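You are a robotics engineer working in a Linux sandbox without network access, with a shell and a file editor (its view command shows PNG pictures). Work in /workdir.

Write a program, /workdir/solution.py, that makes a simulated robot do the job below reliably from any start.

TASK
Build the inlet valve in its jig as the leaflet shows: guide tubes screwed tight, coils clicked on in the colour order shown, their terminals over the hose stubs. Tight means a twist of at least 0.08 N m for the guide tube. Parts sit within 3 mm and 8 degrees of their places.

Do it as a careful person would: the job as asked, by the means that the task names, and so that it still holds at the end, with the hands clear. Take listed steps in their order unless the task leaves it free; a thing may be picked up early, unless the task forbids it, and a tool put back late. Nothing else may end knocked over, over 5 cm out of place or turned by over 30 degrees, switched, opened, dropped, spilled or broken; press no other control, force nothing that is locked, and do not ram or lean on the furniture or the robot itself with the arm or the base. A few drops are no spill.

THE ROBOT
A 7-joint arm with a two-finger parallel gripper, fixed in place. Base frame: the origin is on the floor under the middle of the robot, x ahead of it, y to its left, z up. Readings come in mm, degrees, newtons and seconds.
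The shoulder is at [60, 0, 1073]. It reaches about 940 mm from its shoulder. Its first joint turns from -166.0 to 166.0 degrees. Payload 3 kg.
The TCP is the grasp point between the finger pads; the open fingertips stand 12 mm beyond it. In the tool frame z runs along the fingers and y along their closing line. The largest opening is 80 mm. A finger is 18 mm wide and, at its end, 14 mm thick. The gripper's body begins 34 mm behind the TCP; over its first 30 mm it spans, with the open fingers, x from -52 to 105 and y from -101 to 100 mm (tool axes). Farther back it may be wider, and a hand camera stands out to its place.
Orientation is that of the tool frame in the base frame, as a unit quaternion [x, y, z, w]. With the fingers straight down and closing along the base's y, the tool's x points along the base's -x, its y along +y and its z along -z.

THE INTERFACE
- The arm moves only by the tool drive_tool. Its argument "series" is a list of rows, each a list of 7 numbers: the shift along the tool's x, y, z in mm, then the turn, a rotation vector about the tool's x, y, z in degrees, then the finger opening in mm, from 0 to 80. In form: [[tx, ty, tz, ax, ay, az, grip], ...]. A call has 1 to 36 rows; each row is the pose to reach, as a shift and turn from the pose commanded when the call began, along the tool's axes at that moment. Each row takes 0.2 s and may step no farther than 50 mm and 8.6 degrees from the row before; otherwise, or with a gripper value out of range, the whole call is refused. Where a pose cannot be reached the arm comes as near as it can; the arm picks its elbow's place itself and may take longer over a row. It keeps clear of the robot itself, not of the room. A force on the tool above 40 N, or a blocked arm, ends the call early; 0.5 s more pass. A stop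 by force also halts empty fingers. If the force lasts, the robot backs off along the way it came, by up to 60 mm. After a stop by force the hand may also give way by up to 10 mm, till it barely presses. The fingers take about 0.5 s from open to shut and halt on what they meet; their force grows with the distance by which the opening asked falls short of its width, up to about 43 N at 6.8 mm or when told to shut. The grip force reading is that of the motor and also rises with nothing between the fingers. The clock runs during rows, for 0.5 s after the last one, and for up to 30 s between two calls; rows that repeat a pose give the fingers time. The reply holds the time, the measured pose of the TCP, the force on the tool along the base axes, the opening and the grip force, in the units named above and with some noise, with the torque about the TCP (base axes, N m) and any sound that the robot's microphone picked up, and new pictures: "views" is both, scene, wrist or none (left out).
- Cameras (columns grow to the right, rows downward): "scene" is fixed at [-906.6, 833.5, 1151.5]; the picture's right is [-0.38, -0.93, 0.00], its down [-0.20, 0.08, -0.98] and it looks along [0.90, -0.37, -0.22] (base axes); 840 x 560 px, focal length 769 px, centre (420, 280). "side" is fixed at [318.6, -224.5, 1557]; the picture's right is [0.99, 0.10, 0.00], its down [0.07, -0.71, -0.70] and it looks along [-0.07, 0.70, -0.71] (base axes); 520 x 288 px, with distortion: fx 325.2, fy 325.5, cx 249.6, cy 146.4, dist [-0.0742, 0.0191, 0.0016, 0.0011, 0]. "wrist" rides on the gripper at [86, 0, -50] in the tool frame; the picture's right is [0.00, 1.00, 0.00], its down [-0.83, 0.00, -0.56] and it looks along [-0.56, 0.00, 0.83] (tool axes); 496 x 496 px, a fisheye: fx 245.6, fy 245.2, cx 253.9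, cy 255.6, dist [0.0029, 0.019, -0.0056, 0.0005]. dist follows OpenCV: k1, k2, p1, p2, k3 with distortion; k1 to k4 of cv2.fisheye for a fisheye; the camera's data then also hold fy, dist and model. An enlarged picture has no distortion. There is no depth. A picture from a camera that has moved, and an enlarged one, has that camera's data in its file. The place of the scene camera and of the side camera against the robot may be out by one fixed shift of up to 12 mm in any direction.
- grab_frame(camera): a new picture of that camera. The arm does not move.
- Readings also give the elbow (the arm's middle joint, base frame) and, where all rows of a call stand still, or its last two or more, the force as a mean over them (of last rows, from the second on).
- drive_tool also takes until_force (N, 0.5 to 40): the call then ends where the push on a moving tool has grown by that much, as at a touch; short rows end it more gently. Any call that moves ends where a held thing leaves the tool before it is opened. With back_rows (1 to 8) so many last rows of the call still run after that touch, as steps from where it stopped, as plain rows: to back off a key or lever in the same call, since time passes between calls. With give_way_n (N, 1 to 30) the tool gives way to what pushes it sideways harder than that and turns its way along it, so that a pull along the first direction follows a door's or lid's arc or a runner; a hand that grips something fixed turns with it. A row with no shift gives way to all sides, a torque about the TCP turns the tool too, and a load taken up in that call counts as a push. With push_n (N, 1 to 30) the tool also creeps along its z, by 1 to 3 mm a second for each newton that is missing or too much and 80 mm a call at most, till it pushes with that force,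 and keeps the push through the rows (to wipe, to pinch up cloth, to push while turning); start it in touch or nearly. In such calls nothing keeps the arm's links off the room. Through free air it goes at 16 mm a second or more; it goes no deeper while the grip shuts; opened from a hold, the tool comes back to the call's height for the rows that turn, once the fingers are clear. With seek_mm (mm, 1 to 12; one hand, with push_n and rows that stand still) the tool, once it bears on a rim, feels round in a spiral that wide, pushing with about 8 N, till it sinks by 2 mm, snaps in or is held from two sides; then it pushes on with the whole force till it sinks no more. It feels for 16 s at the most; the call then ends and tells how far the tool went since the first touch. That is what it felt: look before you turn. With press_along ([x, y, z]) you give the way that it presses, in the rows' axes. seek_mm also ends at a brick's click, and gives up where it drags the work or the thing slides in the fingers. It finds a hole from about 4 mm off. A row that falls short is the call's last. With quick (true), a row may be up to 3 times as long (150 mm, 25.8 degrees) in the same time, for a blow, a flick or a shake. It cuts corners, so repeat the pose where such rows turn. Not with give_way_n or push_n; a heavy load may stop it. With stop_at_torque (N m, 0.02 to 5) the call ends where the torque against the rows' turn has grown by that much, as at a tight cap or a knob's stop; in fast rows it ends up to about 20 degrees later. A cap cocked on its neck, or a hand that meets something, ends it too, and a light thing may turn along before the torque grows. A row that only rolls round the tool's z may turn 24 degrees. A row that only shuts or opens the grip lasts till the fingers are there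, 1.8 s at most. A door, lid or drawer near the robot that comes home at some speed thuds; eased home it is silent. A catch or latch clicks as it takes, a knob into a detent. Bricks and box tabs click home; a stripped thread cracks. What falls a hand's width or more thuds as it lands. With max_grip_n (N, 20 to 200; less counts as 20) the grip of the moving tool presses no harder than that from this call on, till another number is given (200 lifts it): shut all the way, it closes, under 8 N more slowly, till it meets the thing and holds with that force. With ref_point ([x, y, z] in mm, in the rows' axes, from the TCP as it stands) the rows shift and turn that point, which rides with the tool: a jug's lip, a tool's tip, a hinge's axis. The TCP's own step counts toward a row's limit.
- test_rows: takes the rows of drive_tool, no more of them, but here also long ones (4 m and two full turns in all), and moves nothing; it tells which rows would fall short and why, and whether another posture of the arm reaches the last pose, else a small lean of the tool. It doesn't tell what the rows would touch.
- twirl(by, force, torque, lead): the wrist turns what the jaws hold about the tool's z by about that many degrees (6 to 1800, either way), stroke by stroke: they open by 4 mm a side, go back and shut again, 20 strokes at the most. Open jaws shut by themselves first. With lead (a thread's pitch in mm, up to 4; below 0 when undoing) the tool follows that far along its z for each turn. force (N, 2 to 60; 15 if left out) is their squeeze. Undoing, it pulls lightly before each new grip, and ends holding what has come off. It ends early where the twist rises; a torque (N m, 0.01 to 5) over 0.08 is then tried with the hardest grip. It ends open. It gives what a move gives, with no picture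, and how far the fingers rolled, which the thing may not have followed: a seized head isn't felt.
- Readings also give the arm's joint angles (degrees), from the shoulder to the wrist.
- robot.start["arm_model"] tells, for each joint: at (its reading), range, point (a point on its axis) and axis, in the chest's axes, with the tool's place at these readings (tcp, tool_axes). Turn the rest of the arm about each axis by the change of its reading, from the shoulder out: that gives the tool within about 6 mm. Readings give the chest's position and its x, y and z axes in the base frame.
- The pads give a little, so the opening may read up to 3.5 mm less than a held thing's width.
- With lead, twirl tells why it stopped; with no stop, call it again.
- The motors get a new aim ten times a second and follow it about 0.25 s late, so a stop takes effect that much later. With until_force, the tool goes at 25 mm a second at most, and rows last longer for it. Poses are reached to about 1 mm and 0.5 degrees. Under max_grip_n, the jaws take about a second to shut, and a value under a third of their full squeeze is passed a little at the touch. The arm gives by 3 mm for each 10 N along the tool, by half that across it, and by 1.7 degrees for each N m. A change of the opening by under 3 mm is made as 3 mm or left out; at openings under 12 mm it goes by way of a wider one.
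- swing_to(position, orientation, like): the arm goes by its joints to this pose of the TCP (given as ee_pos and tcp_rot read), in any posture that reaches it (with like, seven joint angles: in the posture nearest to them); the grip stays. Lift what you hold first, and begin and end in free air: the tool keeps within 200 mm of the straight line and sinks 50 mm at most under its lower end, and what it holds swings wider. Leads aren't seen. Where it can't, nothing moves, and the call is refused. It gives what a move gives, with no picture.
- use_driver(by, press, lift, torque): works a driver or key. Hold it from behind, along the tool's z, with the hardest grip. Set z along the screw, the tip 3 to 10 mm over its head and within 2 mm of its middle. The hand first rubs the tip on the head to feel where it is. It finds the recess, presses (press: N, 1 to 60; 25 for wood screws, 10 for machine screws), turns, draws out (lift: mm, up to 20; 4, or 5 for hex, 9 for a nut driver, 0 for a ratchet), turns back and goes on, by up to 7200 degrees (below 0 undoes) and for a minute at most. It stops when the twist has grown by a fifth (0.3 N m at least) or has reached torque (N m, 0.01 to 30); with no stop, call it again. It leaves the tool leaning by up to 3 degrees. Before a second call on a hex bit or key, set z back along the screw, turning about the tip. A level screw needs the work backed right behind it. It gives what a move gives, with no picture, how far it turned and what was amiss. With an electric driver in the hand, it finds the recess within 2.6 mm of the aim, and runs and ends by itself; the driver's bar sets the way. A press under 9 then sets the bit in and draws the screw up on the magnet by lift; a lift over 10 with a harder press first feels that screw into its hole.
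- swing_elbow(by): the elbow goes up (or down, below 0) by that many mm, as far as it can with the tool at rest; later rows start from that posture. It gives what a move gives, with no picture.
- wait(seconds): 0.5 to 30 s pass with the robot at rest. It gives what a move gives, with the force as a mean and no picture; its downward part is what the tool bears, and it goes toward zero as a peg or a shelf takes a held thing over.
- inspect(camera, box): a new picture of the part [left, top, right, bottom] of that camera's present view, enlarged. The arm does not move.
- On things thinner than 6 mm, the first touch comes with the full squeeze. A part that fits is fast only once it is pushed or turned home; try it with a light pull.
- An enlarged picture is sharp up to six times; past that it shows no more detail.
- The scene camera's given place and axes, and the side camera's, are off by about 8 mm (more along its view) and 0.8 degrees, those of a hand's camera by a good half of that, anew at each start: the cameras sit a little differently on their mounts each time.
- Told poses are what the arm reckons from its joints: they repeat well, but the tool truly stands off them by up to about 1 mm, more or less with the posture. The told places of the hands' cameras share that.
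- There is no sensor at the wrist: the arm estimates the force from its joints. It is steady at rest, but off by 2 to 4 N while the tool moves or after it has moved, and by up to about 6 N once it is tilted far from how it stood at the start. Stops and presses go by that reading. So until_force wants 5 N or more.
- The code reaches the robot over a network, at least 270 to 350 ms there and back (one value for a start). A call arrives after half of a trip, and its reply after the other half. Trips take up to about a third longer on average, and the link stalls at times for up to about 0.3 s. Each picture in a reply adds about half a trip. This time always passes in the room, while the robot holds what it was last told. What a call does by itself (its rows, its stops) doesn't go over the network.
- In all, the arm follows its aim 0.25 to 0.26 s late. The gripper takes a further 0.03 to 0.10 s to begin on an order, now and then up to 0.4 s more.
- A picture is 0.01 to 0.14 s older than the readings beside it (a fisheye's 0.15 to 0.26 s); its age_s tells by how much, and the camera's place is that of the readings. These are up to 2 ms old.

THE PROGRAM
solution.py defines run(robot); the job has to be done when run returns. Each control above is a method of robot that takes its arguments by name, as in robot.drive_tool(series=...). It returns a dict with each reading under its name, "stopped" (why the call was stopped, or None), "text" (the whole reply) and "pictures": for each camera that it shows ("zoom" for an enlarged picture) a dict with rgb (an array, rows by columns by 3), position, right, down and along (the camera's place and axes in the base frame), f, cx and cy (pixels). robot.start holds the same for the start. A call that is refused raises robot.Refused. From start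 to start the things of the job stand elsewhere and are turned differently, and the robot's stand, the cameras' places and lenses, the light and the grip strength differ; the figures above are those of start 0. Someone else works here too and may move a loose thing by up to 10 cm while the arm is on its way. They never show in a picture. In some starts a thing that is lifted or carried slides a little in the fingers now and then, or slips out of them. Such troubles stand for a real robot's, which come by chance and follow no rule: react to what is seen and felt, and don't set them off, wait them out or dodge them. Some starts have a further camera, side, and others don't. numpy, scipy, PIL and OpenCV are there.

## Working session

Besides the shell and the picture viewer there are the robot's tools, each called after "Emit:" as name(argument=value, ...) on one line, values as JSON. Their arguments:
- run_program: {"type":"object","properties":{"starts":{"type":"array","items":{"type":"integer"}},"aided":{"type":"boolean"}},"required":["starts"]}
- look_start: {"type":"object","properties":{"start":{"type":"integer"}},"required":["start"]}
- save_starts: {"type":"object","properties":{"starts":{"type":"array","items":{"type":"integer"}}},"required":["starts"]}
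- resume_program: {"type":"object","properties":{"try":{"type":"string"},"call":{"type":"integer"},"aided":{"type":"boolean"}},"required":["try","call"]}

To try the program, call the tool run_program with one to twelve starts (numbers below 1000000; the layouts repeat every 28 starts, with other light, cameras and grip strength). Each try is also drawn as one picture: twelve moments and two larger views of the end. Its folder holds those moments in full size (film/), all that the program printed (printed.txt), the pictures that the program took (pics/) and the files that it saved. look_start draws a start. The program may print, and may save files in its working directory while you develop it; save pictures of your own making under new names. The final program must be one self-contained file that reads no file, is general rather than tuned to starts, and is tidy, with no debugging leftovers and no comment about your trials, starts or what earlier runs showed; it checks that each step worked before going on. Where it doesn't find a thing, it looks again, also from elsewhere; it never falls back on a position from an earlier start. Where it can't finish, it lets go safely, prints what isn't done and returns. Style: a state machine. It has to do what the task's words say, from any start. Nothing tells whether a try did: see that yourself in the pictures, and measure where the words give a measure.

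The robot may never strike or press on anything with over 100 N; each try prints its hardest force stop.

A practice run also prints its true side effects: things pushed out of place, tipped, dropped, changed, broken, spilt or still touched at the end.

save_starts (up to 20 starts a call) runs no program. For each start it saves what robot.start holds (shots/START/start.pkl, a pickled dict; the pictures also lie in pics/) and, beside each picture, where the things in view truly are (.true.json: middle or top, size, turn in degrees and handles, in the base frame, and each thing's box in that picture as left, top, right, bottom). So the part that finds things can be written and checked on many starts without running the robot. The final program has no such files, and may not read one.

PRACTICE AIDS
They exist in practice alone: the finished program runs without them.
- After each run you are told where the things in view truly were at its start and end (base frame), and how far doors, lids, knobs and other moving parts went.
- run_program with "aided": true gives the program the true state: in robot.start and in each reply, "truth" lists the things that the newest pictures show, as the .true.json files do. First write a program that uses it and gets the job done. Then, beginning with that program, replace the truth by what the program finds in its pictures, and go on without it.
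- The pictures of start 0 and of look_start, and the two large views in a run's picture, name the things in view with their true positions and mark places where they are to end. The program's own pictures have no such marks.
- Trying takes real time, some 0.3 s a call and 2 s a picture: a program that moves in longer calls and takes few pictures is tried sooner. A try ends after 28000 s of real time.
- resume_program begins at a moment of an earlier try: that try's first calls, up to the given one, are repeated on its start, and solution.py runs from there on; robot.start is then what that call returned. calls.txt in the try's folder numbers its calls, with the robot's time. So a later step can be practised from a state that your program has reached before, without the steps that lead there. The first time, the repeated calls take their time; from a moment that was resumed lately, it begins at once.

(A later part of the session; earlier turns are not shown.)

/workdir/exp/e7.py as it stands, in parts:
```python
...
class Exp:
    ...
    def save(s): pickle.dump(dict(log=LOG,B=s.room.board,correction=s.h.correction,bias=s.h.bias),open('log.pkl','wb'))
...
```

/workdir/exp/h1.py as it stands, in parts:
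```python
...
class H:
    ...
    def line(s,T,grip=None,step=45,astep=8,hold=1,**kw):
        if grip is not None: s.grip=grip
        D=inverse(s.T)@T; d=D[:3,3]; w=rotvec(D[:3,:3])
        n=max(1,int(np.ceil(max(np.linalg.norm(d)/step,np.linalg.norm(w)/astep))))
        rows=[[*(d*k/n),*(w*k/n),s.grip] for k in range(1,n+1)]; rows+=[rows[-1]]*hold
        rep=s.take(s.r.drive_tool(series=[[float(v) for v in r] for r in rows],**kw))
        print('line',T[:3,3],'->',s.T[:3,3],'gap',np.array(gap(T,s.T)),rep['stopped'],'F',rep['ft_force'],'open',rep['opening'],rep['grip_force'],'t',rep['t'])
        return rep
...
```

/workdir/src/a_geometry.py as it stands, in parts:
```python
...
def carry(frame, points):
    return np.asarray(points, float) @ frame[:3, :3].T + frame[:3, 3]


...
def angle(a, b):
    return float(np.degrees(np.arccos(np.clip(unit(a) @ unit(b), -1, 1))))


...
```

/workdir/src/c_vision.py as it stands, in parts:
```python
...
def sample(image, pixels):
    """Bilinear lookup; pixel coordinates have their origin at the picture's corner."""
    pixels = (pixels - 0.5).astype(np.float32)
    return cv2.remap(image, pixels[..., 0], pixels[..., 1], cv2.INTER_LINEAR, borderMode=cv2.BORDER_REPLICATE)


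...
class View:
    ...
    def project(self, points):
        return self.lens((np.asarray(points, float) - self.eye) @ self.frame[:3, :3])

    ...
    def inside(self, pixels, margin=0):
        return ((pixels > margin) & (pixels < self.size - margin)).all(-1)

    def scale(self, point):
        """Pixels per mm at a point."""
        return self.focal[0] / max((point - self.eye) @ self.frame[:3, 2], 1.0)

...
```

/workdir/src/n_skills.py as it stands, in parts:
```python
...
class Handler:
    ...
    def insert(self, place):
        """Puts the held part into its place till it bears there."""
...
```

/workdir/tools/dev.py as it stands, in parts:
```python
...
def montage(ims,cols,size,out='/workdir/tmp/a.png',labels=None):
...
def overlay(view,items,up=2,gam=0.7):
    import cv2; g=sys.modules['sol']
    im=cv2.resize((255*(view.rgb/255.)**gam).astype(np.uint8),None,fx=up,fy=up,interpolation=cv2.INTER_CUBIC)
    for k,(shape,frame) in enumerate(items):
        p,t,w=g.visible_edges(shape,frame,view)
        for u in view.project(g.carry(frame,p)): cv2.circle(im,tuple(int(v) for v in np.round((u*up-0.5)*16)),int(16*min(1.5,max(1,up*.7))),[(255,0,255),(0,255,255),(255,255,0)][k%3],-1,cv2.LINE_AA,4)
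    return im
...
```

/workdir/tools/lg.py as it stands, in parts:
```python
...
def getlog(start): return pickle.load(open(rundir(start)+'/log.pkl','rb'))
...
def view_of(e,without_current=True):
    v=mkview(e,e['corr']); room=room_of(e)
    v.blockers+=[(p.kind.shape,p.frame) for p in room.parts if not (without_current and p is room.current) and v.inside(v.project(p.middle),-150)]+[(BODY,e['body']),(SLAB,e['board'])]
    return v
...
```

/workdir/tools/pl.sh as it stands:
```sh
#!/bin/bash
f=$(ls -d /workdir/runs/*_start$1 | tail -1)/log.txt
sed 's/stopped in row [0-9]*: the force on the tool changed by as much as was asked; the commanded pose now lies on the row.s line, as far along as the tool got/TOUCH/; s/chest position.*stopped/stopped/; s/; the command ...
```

```bash
cd /workdir; free -m; ls runs/025_start62 runs/025_start71; tail -3 runs/025_start62/printed.txt runs/025_start71/printed.txt; tail -3 runs/025_start62/calls.txt | cut -c1-250;  tail -3 runs/025_start71/calls.txt | cut -c1-250; tools/pl.sh 62 | tail -4; tools/pl.sh 71 | tail -4; for s in 61 63; do echo == $s; tools/pl.sh $s | sed -n '/green coil on seat 3/,$p' | cut -c1-220; done
```

```text
               total        used        free      shared  buff/cache   available
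Mem:            3987         358        3708          13          88        3628
Swap:              0           0           0
runs/025_start62:
calls.txt
film
film.png
log.txt
pics
printed.txt
solution.py

runs/025_start71:
calls.txt
film
film.png
log.txt
pics
printed.txt
solution.py
146 251.9 s swing_to
147 253.2 s wait
148 253.5 s inspect
128 212.3 s swing_to
129 213.7 s wait
130 214.0 s inspect
   locate green coil [172.3 108.4  15.5] -> True [172.  107.6  15.5] tilt 0 sup [0.66] #41
   locate yellow strainer [-260.1  -54.5   13.4] -> True [-259.7  -54.8   13.2] tilt 0 sup [0.78] #43
   locate  guide tube [ 62.5 -79.7  12.5] -> True [ 62.5 -79.7  12.6] tilt 102 sup [0.63] #45
   locate  guide tube [92.4 77.2 13.2] -> True [91.7 76.7 12.6] tilt 103 sup [0.59] #47
   locate red coil [229.9  31.5  16.2] -> True [230.5  31.5  15.5] tilt 0 sup [0.66] #37
   locate blue coil [306.9 -88.1  16.4] -> True [307.5 -88.3  15.5] tilt 0 sup [0.59] #39
   locate green coil [ -10.9 -172.3    4.3] -> True [ -11.1 -173.2    2.5] tilt 90 sup [0.66] #41
   locate yellow strainer [-262.2 -107.7   13.5] -> True [-263.  -107.4   13.2] tilt 0 sup [0.76] #43
== 61
Done: green coil on seat 3
     truth [('inlet strainer', 90.0), ('red coil', -90.0), ('blue coil', -90.0), ('green coil', -89.0), ('inlet valve body', -90.0)]
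   refit 2 [ 0.1  -0.05 -0.28] 0.1 [0.68 0.6 ] #199
  >> grasped [25.12  0.32 75.69] -89.6 [-0.7, 0.1, -0.8] [-0.17, -0.36, 0.09] 32.1 None
      [2057] stop: stopped in row 2: the torque grew by the amount asked | heard None F [-0.7  0.4 -0.8] at [25.  -0.2 75.3] open 32.1 {}
  >> turned [25.12  0.52 75.69] -90.5 [-0.7, 0.4, -0.8] [-0.17, -0.34, 0.03] 32.1 stopped in row 2: the torque grew by the amount asked
     truth [('inlet strainer', 90.0), ('red coil', -89.0), ('blue coil', -90.0), ('green coil', -89.0), ('inlet valve body', -90.0)]
     truth [('inlet strainer', 90.0), ('red coil', -89.0), ('blue coil', -90.0), ('green coil', -89.0), ('inlet valve body', -90.0)]
     truth [('inlet strainer', 90.0), ('red coil', -89.0), ('blue coil', -90.0), ('green coil', -89.0), ('inlet valve body', -90.0)]
   refit 2 [ 0.8   0.13 -0.5 ] 1.3 [0.63 0.81] #201
  >> grasped [-74.88   1.12  61.49] -0.1 [-2.2, -0.1, 1.1] [0.01, -0.32, 0.21] 3.2 None
  >> turned [-75.18   0.82  61.49] 20.0 [-0.6, 1.3, 0.2] [-0.12, -0.22, 0.0] 3.2 None
     truth [('inlet strainer', 110.0), ('red coil', -89.0), ('blue coil', -90.0), ('green coil', -89.0), ('inlet valve body', -90.0)]
     truth [('inlet strainer', 110.0), ('red coil', -89.0), ('blue coil', -90.0), ('green coil', -89.0), ('inlet valve body', -90.0)]
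[2096] INSPECT  (real 1774)
[2096] RECHECK  (real 1774)
   body [ 0.03  0.79 -0.44] 0.09 0.38 2 #203
   misfit [ 4.1 12.1] [-1.18  3.26  2.22] [11.3  3.7 -1.9] 2 sup 0.46
   locate yellow strainer [-75.5   0.7  48.1] -> True [-75.5   0.2  46.4] tilt 0 sup [0.77] #205
[2117] GRASP strainer [-75.5   0.2  46.4] tilt 0 lean 0 w 4 (real 1785)
   refit 2 [-0.03 -0.28  0.71] 1.1 [0.82 0.84] #207
   body [-0.05  0.04  0.14] -0.13 0.52 2 #209
   in hand -0.5 -1.5 sup 0.92 open 3.1 #210
   inserted [0.03 0.17 0.61] F [-3.3, -0.2, 4.9]
[2164] PRESS  (real 1808)
      [2166] stop: TOUCH | heard None F [-2.2  0.2  1.9] at [-75.3   0.5  61.8] open 3.1 {}
   pressed 12 [-74.97   0.37  34.51] []
   body [-0.1   0.29 -0.05] 0.12 0.55 2 #212
   misfit [0.6 1.2] [-0.04  0.18  0.59] [ 0.2  0.1 -1.2] 2 sup 0.63
Done: yellow strainer in the inlet
[2182] RECHECK  (real 1820)
   body [ 0.04 -0.09 -0.12] 0.04 0.47 2 #214
   misfit [0.4 0.7] [0.23 0.04 0.3 ] [-0.1 -0.4  0.5] 2 sup 0.65
Done: red coil on seat 1
[2194] RECHECK  (real 1826)
   body [-0.08 -0.55  0.62] 0.02 0.45 2 #216
   misfit [0.5 0.4] [-0.1  -0.3   0.41] [-0.4  0.1  0.2] 2 sup 0.58
Done: blue coil on seat 2
[2204] RECHECK  (real 1832)
   body [ 0.15 -0.61  0.32] 0.22 0.51 2 #218
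   misfit [0.3 0.8] [-0.16  0.28  0.13] [0.7 0.1 0.5] 2 sup 0.62
Done: green coil on seat 3
[2214] FINISH  (real 1837)
The inlet valve is built.
== 63
Done: green coil on seat 3
     truth [('inlet strainer', -45.0), ('red coil', -44.0), ('blue coil', -44.0), ('green coil', -45.0), ('inlet valve body', -45.0)]
   refit 2 [ 0.05 -0.09 -0.12] 0.0 [0.7  0.56] #215
  >> grasped [24.9   0.13 75.52] 90.9 [-1.5, 0.9, -2.4] [-0.01, -0.22, 0.11] 31.9 None
      [2203] stop: stopped in row 2: the torque grew by the amount asked | heard None F [-3.5 -0.1 -0.8] at [25.5  0.  75.2] open 32.3 {}
  >> turned [24.9  -0.02 75.62] 90.2 [-3.5, -0.1, -0.8] [0.1, -0.35, 0.24] 32.3 stopped in row 2: the torque grew by the amount asked
     truth [('inlet strainer', -46.0), ('red coil', -45.0), ('blue coil', -44.0), ('green coil', -45.0), ('inlet valve body', -45.0)]
     truth [('inlet strainer', -46.0), ('red coil', -45.0), ('blue coil', -44.0), ('green coil', -45.0), ('inlet valve body', -45.0)]
     truth [('inlet strainer', -46.0), ('red coil', -45.0), ('blue coil', -44.0), ('green coil', -45.0), ('inlet valve body', -45.0)]
   refit 2 [0.3  0.1  0.45] 0.6 [0.75 0.76] #217
  >> grasped [-75.14   0.44  62.32] 0.2 [-1.6, 0.4, 0.3] [-0.01, -0.17, 0.18] 3.0 None
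  >> turned [-75.07   0.37  62.32] 19.9 [-3.1, -0.6, -1.7] [0.17, -0.37, 0.15] 3.0 None
     truth [('inlet strainer', -25.0), ('red coil', -45.0), ('blue coil', -44.0), ('green coil', -45.0), ('inlet valve body', -45.0)]
     truth [('inlet strainer', -25.0), ('red coil', -45.0), ('blue coil', -44.0), ('green coil', -45.0), ('inlet valve body', -45.0)]
[2241] INSPECT  (real 1928)
[2241] RECHECK  (real 1928)
   body [ 0.03  0.7  -0.68] -0.05 0.52 2 #219
   misfit [1.3 3.2] [ 0.28 -1.03  0.79] [-2.5 -1.4  1.3] 2 sup 0.5
Done: yellow strainer in the inlet
[2252] RECHECK  (real 1933)
   body [ 0.04 -0.65  0.31] -0.17 0.49 2 #221
   misfit [1.4 0.5] [-0.44 -0.09  1.32] [0.3 0.  0.4] 2 sup 0.63
Done: red coil on seat 1
[2261] RECHECK  (real 1938)
   body [-0.32 -0.31  0.61] 0.06 0.45 2 #223
   misfit [0.5 0.8] [-0.16 -0.15  0.41] [-0.3  0.2  0.7] 2 sup 0.62
Done: blue coil on seat 2
[2272] RECHECK  (real 1944)
   body [ 0.21 -0.03 -0.4 ] 0.15 0.4 2 #225
   misfit [0.7 0.3] [-0.16  0.14  0.7 ] [0.2 0.  0.3] 2 sup 0.65
Done: green coil on seat 3
[2281] FINISH  (real 1949)
The inlet valve is built.tail: option used in invalid context -- 3
```

```bash
cd /workdir && W=230 tools/pl.sh 64 | grep -n -B6 -A10 "didn't close" | head -60; W=230 tools/pl.sh 64 | grep -n "stop:" | grep -v TOUCH | grep -v "torque asked" | head; echo ==== 63;  W=200 tools/pl.sh 63 | grep -B5 -A9 "slipped" | head -70
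```

```text
147-   in hand -0.7 0.6 sup 0.7 open 13.6 #148
148-      [1476] stop: TOUCH | heard None F [-0.7  0.1  2.6] at [-127.1 -116.4   40.3] open 13.6 {}
149-   locate  guide tube [-120.3 -108.4   27.1] -> True [-120.  -107.8   27.1] tilt 0 sup [0.55] #150
150-[1492] GRASP guide tube [-120.  -107.8   27.1] tilt 0 lean 0 w 15 (real 1520)
151-   refit 2 [-0.47 -0.11  0.04] 0.0 [0.72 0.68] #152
152-      [1516] stop: stopped in row 1: the force on the tool passed its limit at 40 N (the readings are from after the stop) | heard None F [-0.7 -1.   8.4] at [-119.9 -107.9   42.5] open 19.4 {}
153:GRASP: the fingers didn't close on the guide tube as they should
154-[1517] RECOVER  (real 1531)
155-   locate  guide tube [-119.9 -108.3   27.1] -> True [-120.4 -107.5   27.1] tilt 0 sup [0.7] #154
156-[1531] GRASP guide tube [-120.4 -107.5   27.1] tilt 0 lean 0 w 15 (real 1537)
157-   refit 2 [-0.24  0.08 -0.02] 0.0 [0.76 0.73] #156
158-   body [-0.32 -0.14 -0.3 ] 0.11 0.62 2 #158
159-   in hand -0.2 0.4 sup 0.46 open 14.3 #159
160-   inserted [-0.17  0.25  4.41] F [-1.1, -2.0, 5.3]
161-[1580] TIGHTEN  (real 1568)
162-      [1662] stop: the twist at the wrist rose to the torque asked for | heard None F [-1.  -1.6  0.9] at [75.3  0.1 72. ] open 24.2 {'fingers rolled': 346.0, 'strokes': 5}
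163-   body [ 0.12 -0.18  0.21] -0.13 0.51 2 #161
131:      [1251] stop: stopped in row 1: the force on the tool passed its limit at 40 N (the readings are from after the stop) | heard None F [-1.3 -0.8  5.1] at [-119.8 -107.5   42.7] open 16.1 {}
152:      [1516] stop: stopped in row 1: the force on the tool passed its limit at 40 N (the readings are from after the stop) | heard None F [-0.7 -1.   8.4] at [-119.9 -107.9   42.5] open 19.4 {}
177:      [1795] stop: stopped in row 3: it sank and bears again, or is held from two sides | heard None F [-3.1 -0.6  1.6] at [-24.1   0.3  76.4] open 32.1 {}
==== 63
   misfit [0.8 1.4] [-0.64  0.32  0.28] [0.1 1.2 0.7] 2 sup 0.68
Done: yellow strainer in the inlet
[489] GRASP diaphragm [85.1 77.1  9.5] tilt 0 lean 0 w 15 (real 889)
   refit 2 [ 0.01 -0.21 -0.06] 0.0 [0.78 0.85] #75
      [517] stop: the held thing left the tool | heard thud F [-4.5  1.5 -2.8] at [ 9.9 23.1 96.9] open 0.0 {}
INSERT: the part slipped out of the fingers
[517] RECOVER  (real 902)
   locate  diaphragm [10.3 22.8  9.5] -> False  tilt 0 sup [0.38, 0.26] #78
[535] SURVEY  (real 912)
  sweep 1 [10.29 22.82  0.  ] [('diaphragm', None, 1)]
   locate  diaphragm [33.  37.5 10.2] -> True [30.1 33.4 10.4] tilt 6 sup [0.72, 0.72] #84
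[572] GRASP diaphragm [-57.9 107.1   9.5] tilt 0 lean 0 w 15 (real 935)
   refit 2 [0.19 0.02 0.08] 0.0 [0.88 0.78] #86
   body [ 0.15 -0.5  -0.06] -0.16 0.56 2 #88
   in hand -0.2 -3.2 sup 0.73 open 14.1 #89
--
   misfit [0.3 0.4] [-0.25  0.13  0.15] [0.3 0.3 0. ] 2 sup 0.75
Done: guide tube on seat 3
[1768] GRASP coil [241.1 -67.8  15.5] tilt 0 lean 0 w 33 (real 1673)
   refit 2 [ 0.41  0.17 -1.  ] 0.1 [0.7  0.58] #179
      [1800] stop: the held thing left the tool | heard None F [-3.   1.9 -2. ] at [186.6 -47.4  98.2] open 0.0 {}
INSERT: the part slipped out of the fingers
[1800] RECOVER  (real 1687)
   locate red coil [186.2 -40.6  15.5] -> True [196.8 -44.1  15.5] tilt 0 sup [0.45, 0.42] #182
[1825] GRASP coil [196.8 -44.1  15.5] tilt 0 lean 0 w 33 (real 1702)
   refit 2 [-0.46 -0.11 -0.56] 0.3 [0.63 0.64] #184
   body [ 0.02 -0.1   0.13] -0.15 0.47 2 #186
   in hand -0.1 -1.1 sup 0.46 open 31.9 #187
      [1881] stop: TOUCH | heard None F [-1.  -0.7 -0.5] at [-24.5   0.4  75.8] open 31.9 {}
   inserted [-0.03  0.38  0.68] F [-1.0, -0.7, -0.5]
[1881] CLICK  (real 1727)
```

```bash
cd /workdir && export OMP_NUM_THREADS=1 OPENBLAS_NUM_THREADS=1 && python3 - <<'E'
import sys; sys.path.insert(0,'/workdir/tools')
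from lg import *
L=getlog(63)
ims=[overlay(view_of(L[n-1]),[],up=1,gam=0.6) for n in (6,7,8,82,83,84)]
montage(ims,3,600)
E
```

```text
(no output)
```

View /workdir/tmp/a.png

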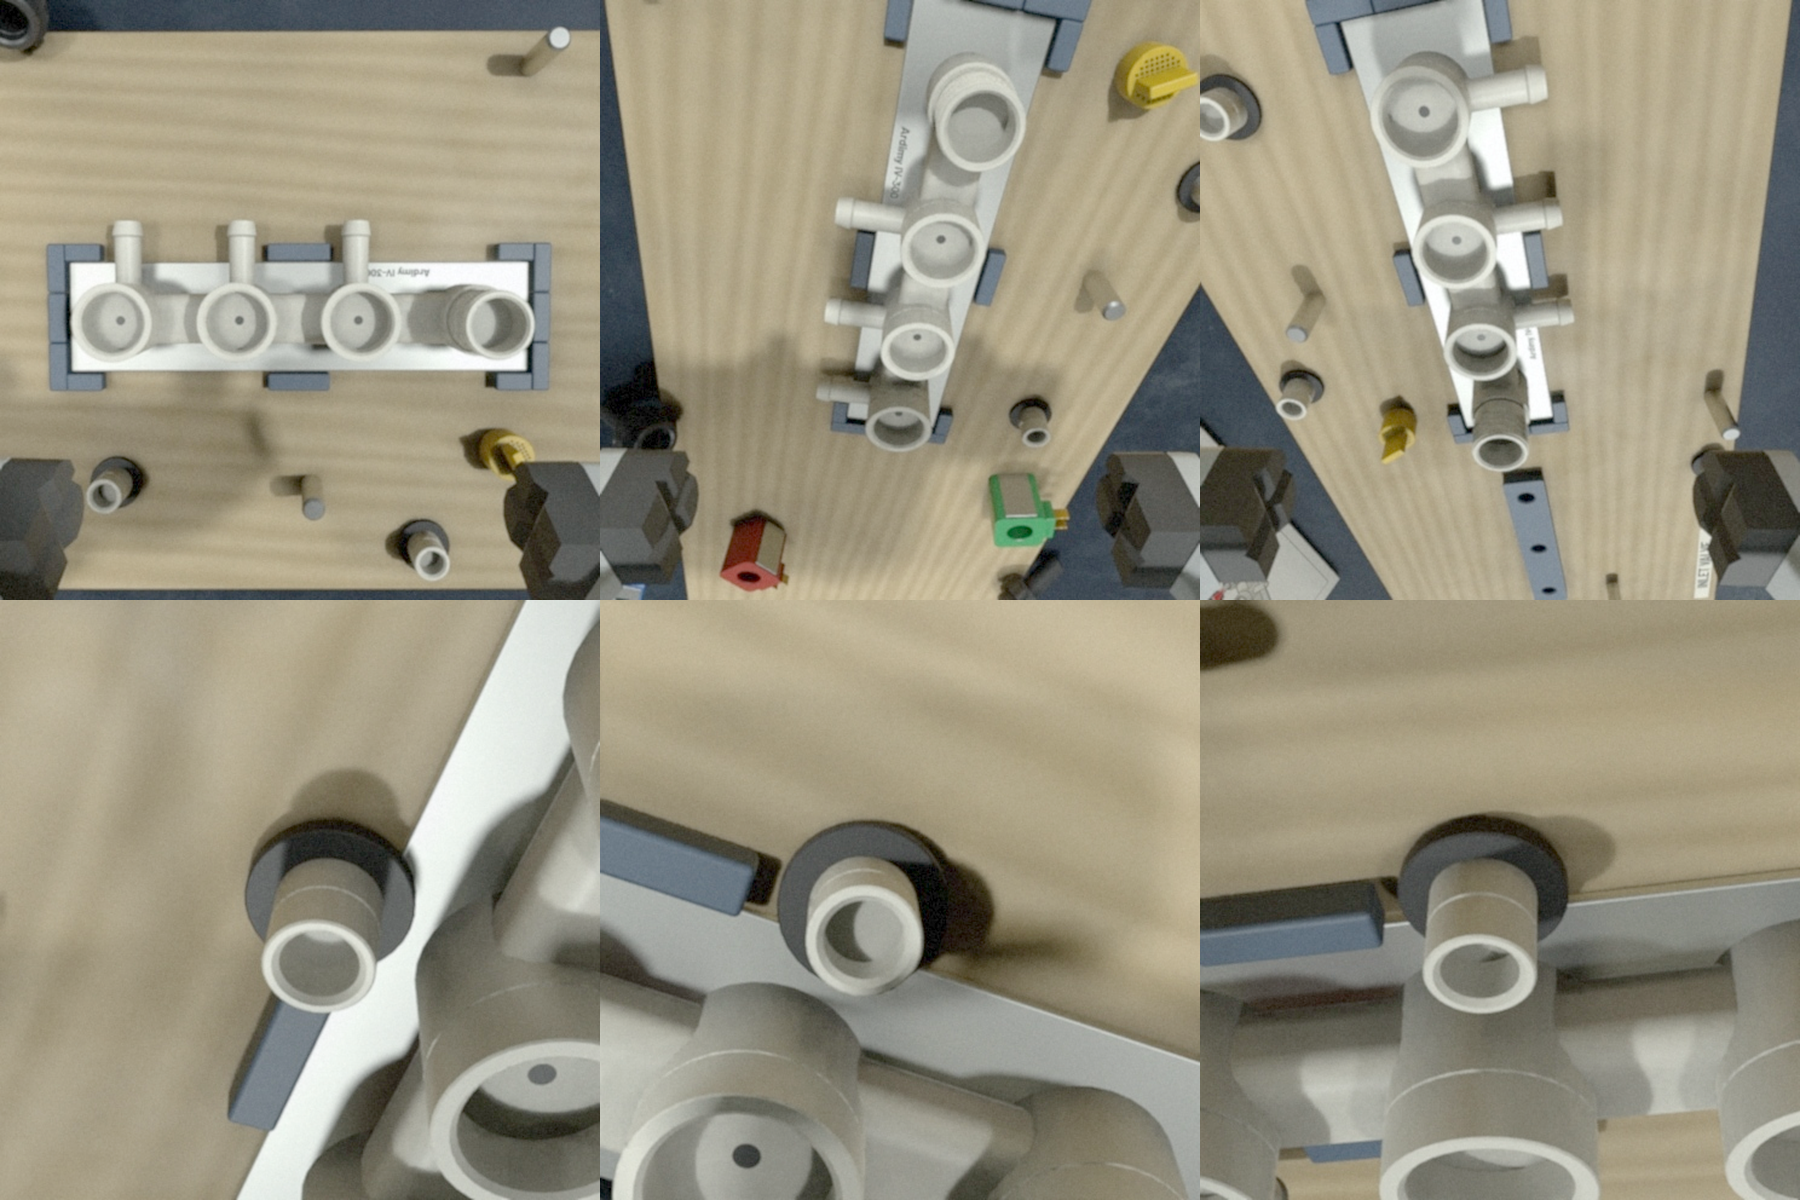

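```bash
cd /workdir && export OMP_NUM_THREADS=1 OPENBLAS_NUM_THREADS=1 && python3 - <<'E'
import sys; sys.path.insert(0,'/workdir/tools')
from lg import *
from PIL import Image, ImageDraw
L=getlog(63); e=L[5]; v=view_of(e); B=L[20]['body']; v.frame=v.told@L[20]['corr']
def rect(v,B,x0,x1,y0,y1,z,s):
    xs=np.arange(x0,x1,1/s); ys=np.arange(y1,y0,-1/s)
    P=np.stack(np.meshgrid(xs,ys),-1); P=np.dstack([P,np.full(P.shape[:2],z)])
    im=Image.fromarray(sample(v.rgb,v.project(carry(B,P)))); d=ImageDraw.Draw(im)
    for x in range(int(np.ceil(x0/10))*10,x1,10): d.line([((x-x0)*s,0),((x-x0)*s,im.size[1])],fill=(255,0,0),width=1); d.text(((x-x0)*s+2,2),str(x),fill='black')
    for y in range(int(np.ceil(y0/10))*10,y1,10): d.line([(0,(y1-y)*s),(im.size[0],(y1-y)*s)],fill=(255,0,0),width=1); d.text((2,(y1-y)*s+2),str(y),fill='black')
    return np.array(im)
a=rect(v,B,-120,120,-45,45,8,7)
best=None
for e in L[16:36]:
    w=view_of(e); p=carry(B,[-230,0,8])
    if w.inside(w.project(carry(B,[[-310,0,8],[-150,0,8]]))).all():
        sc=w.scale(p)-angle(w.eye-p,Z)/50
        if best is None or sc>best[0]: best=(sc,w)
b=rect(best[1],B,-350,-110,-25,25,8,7)
Image.fromarray(np.concatenate([a,b])).save('tmp/a.png')
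E
```

```text
(no output)
```

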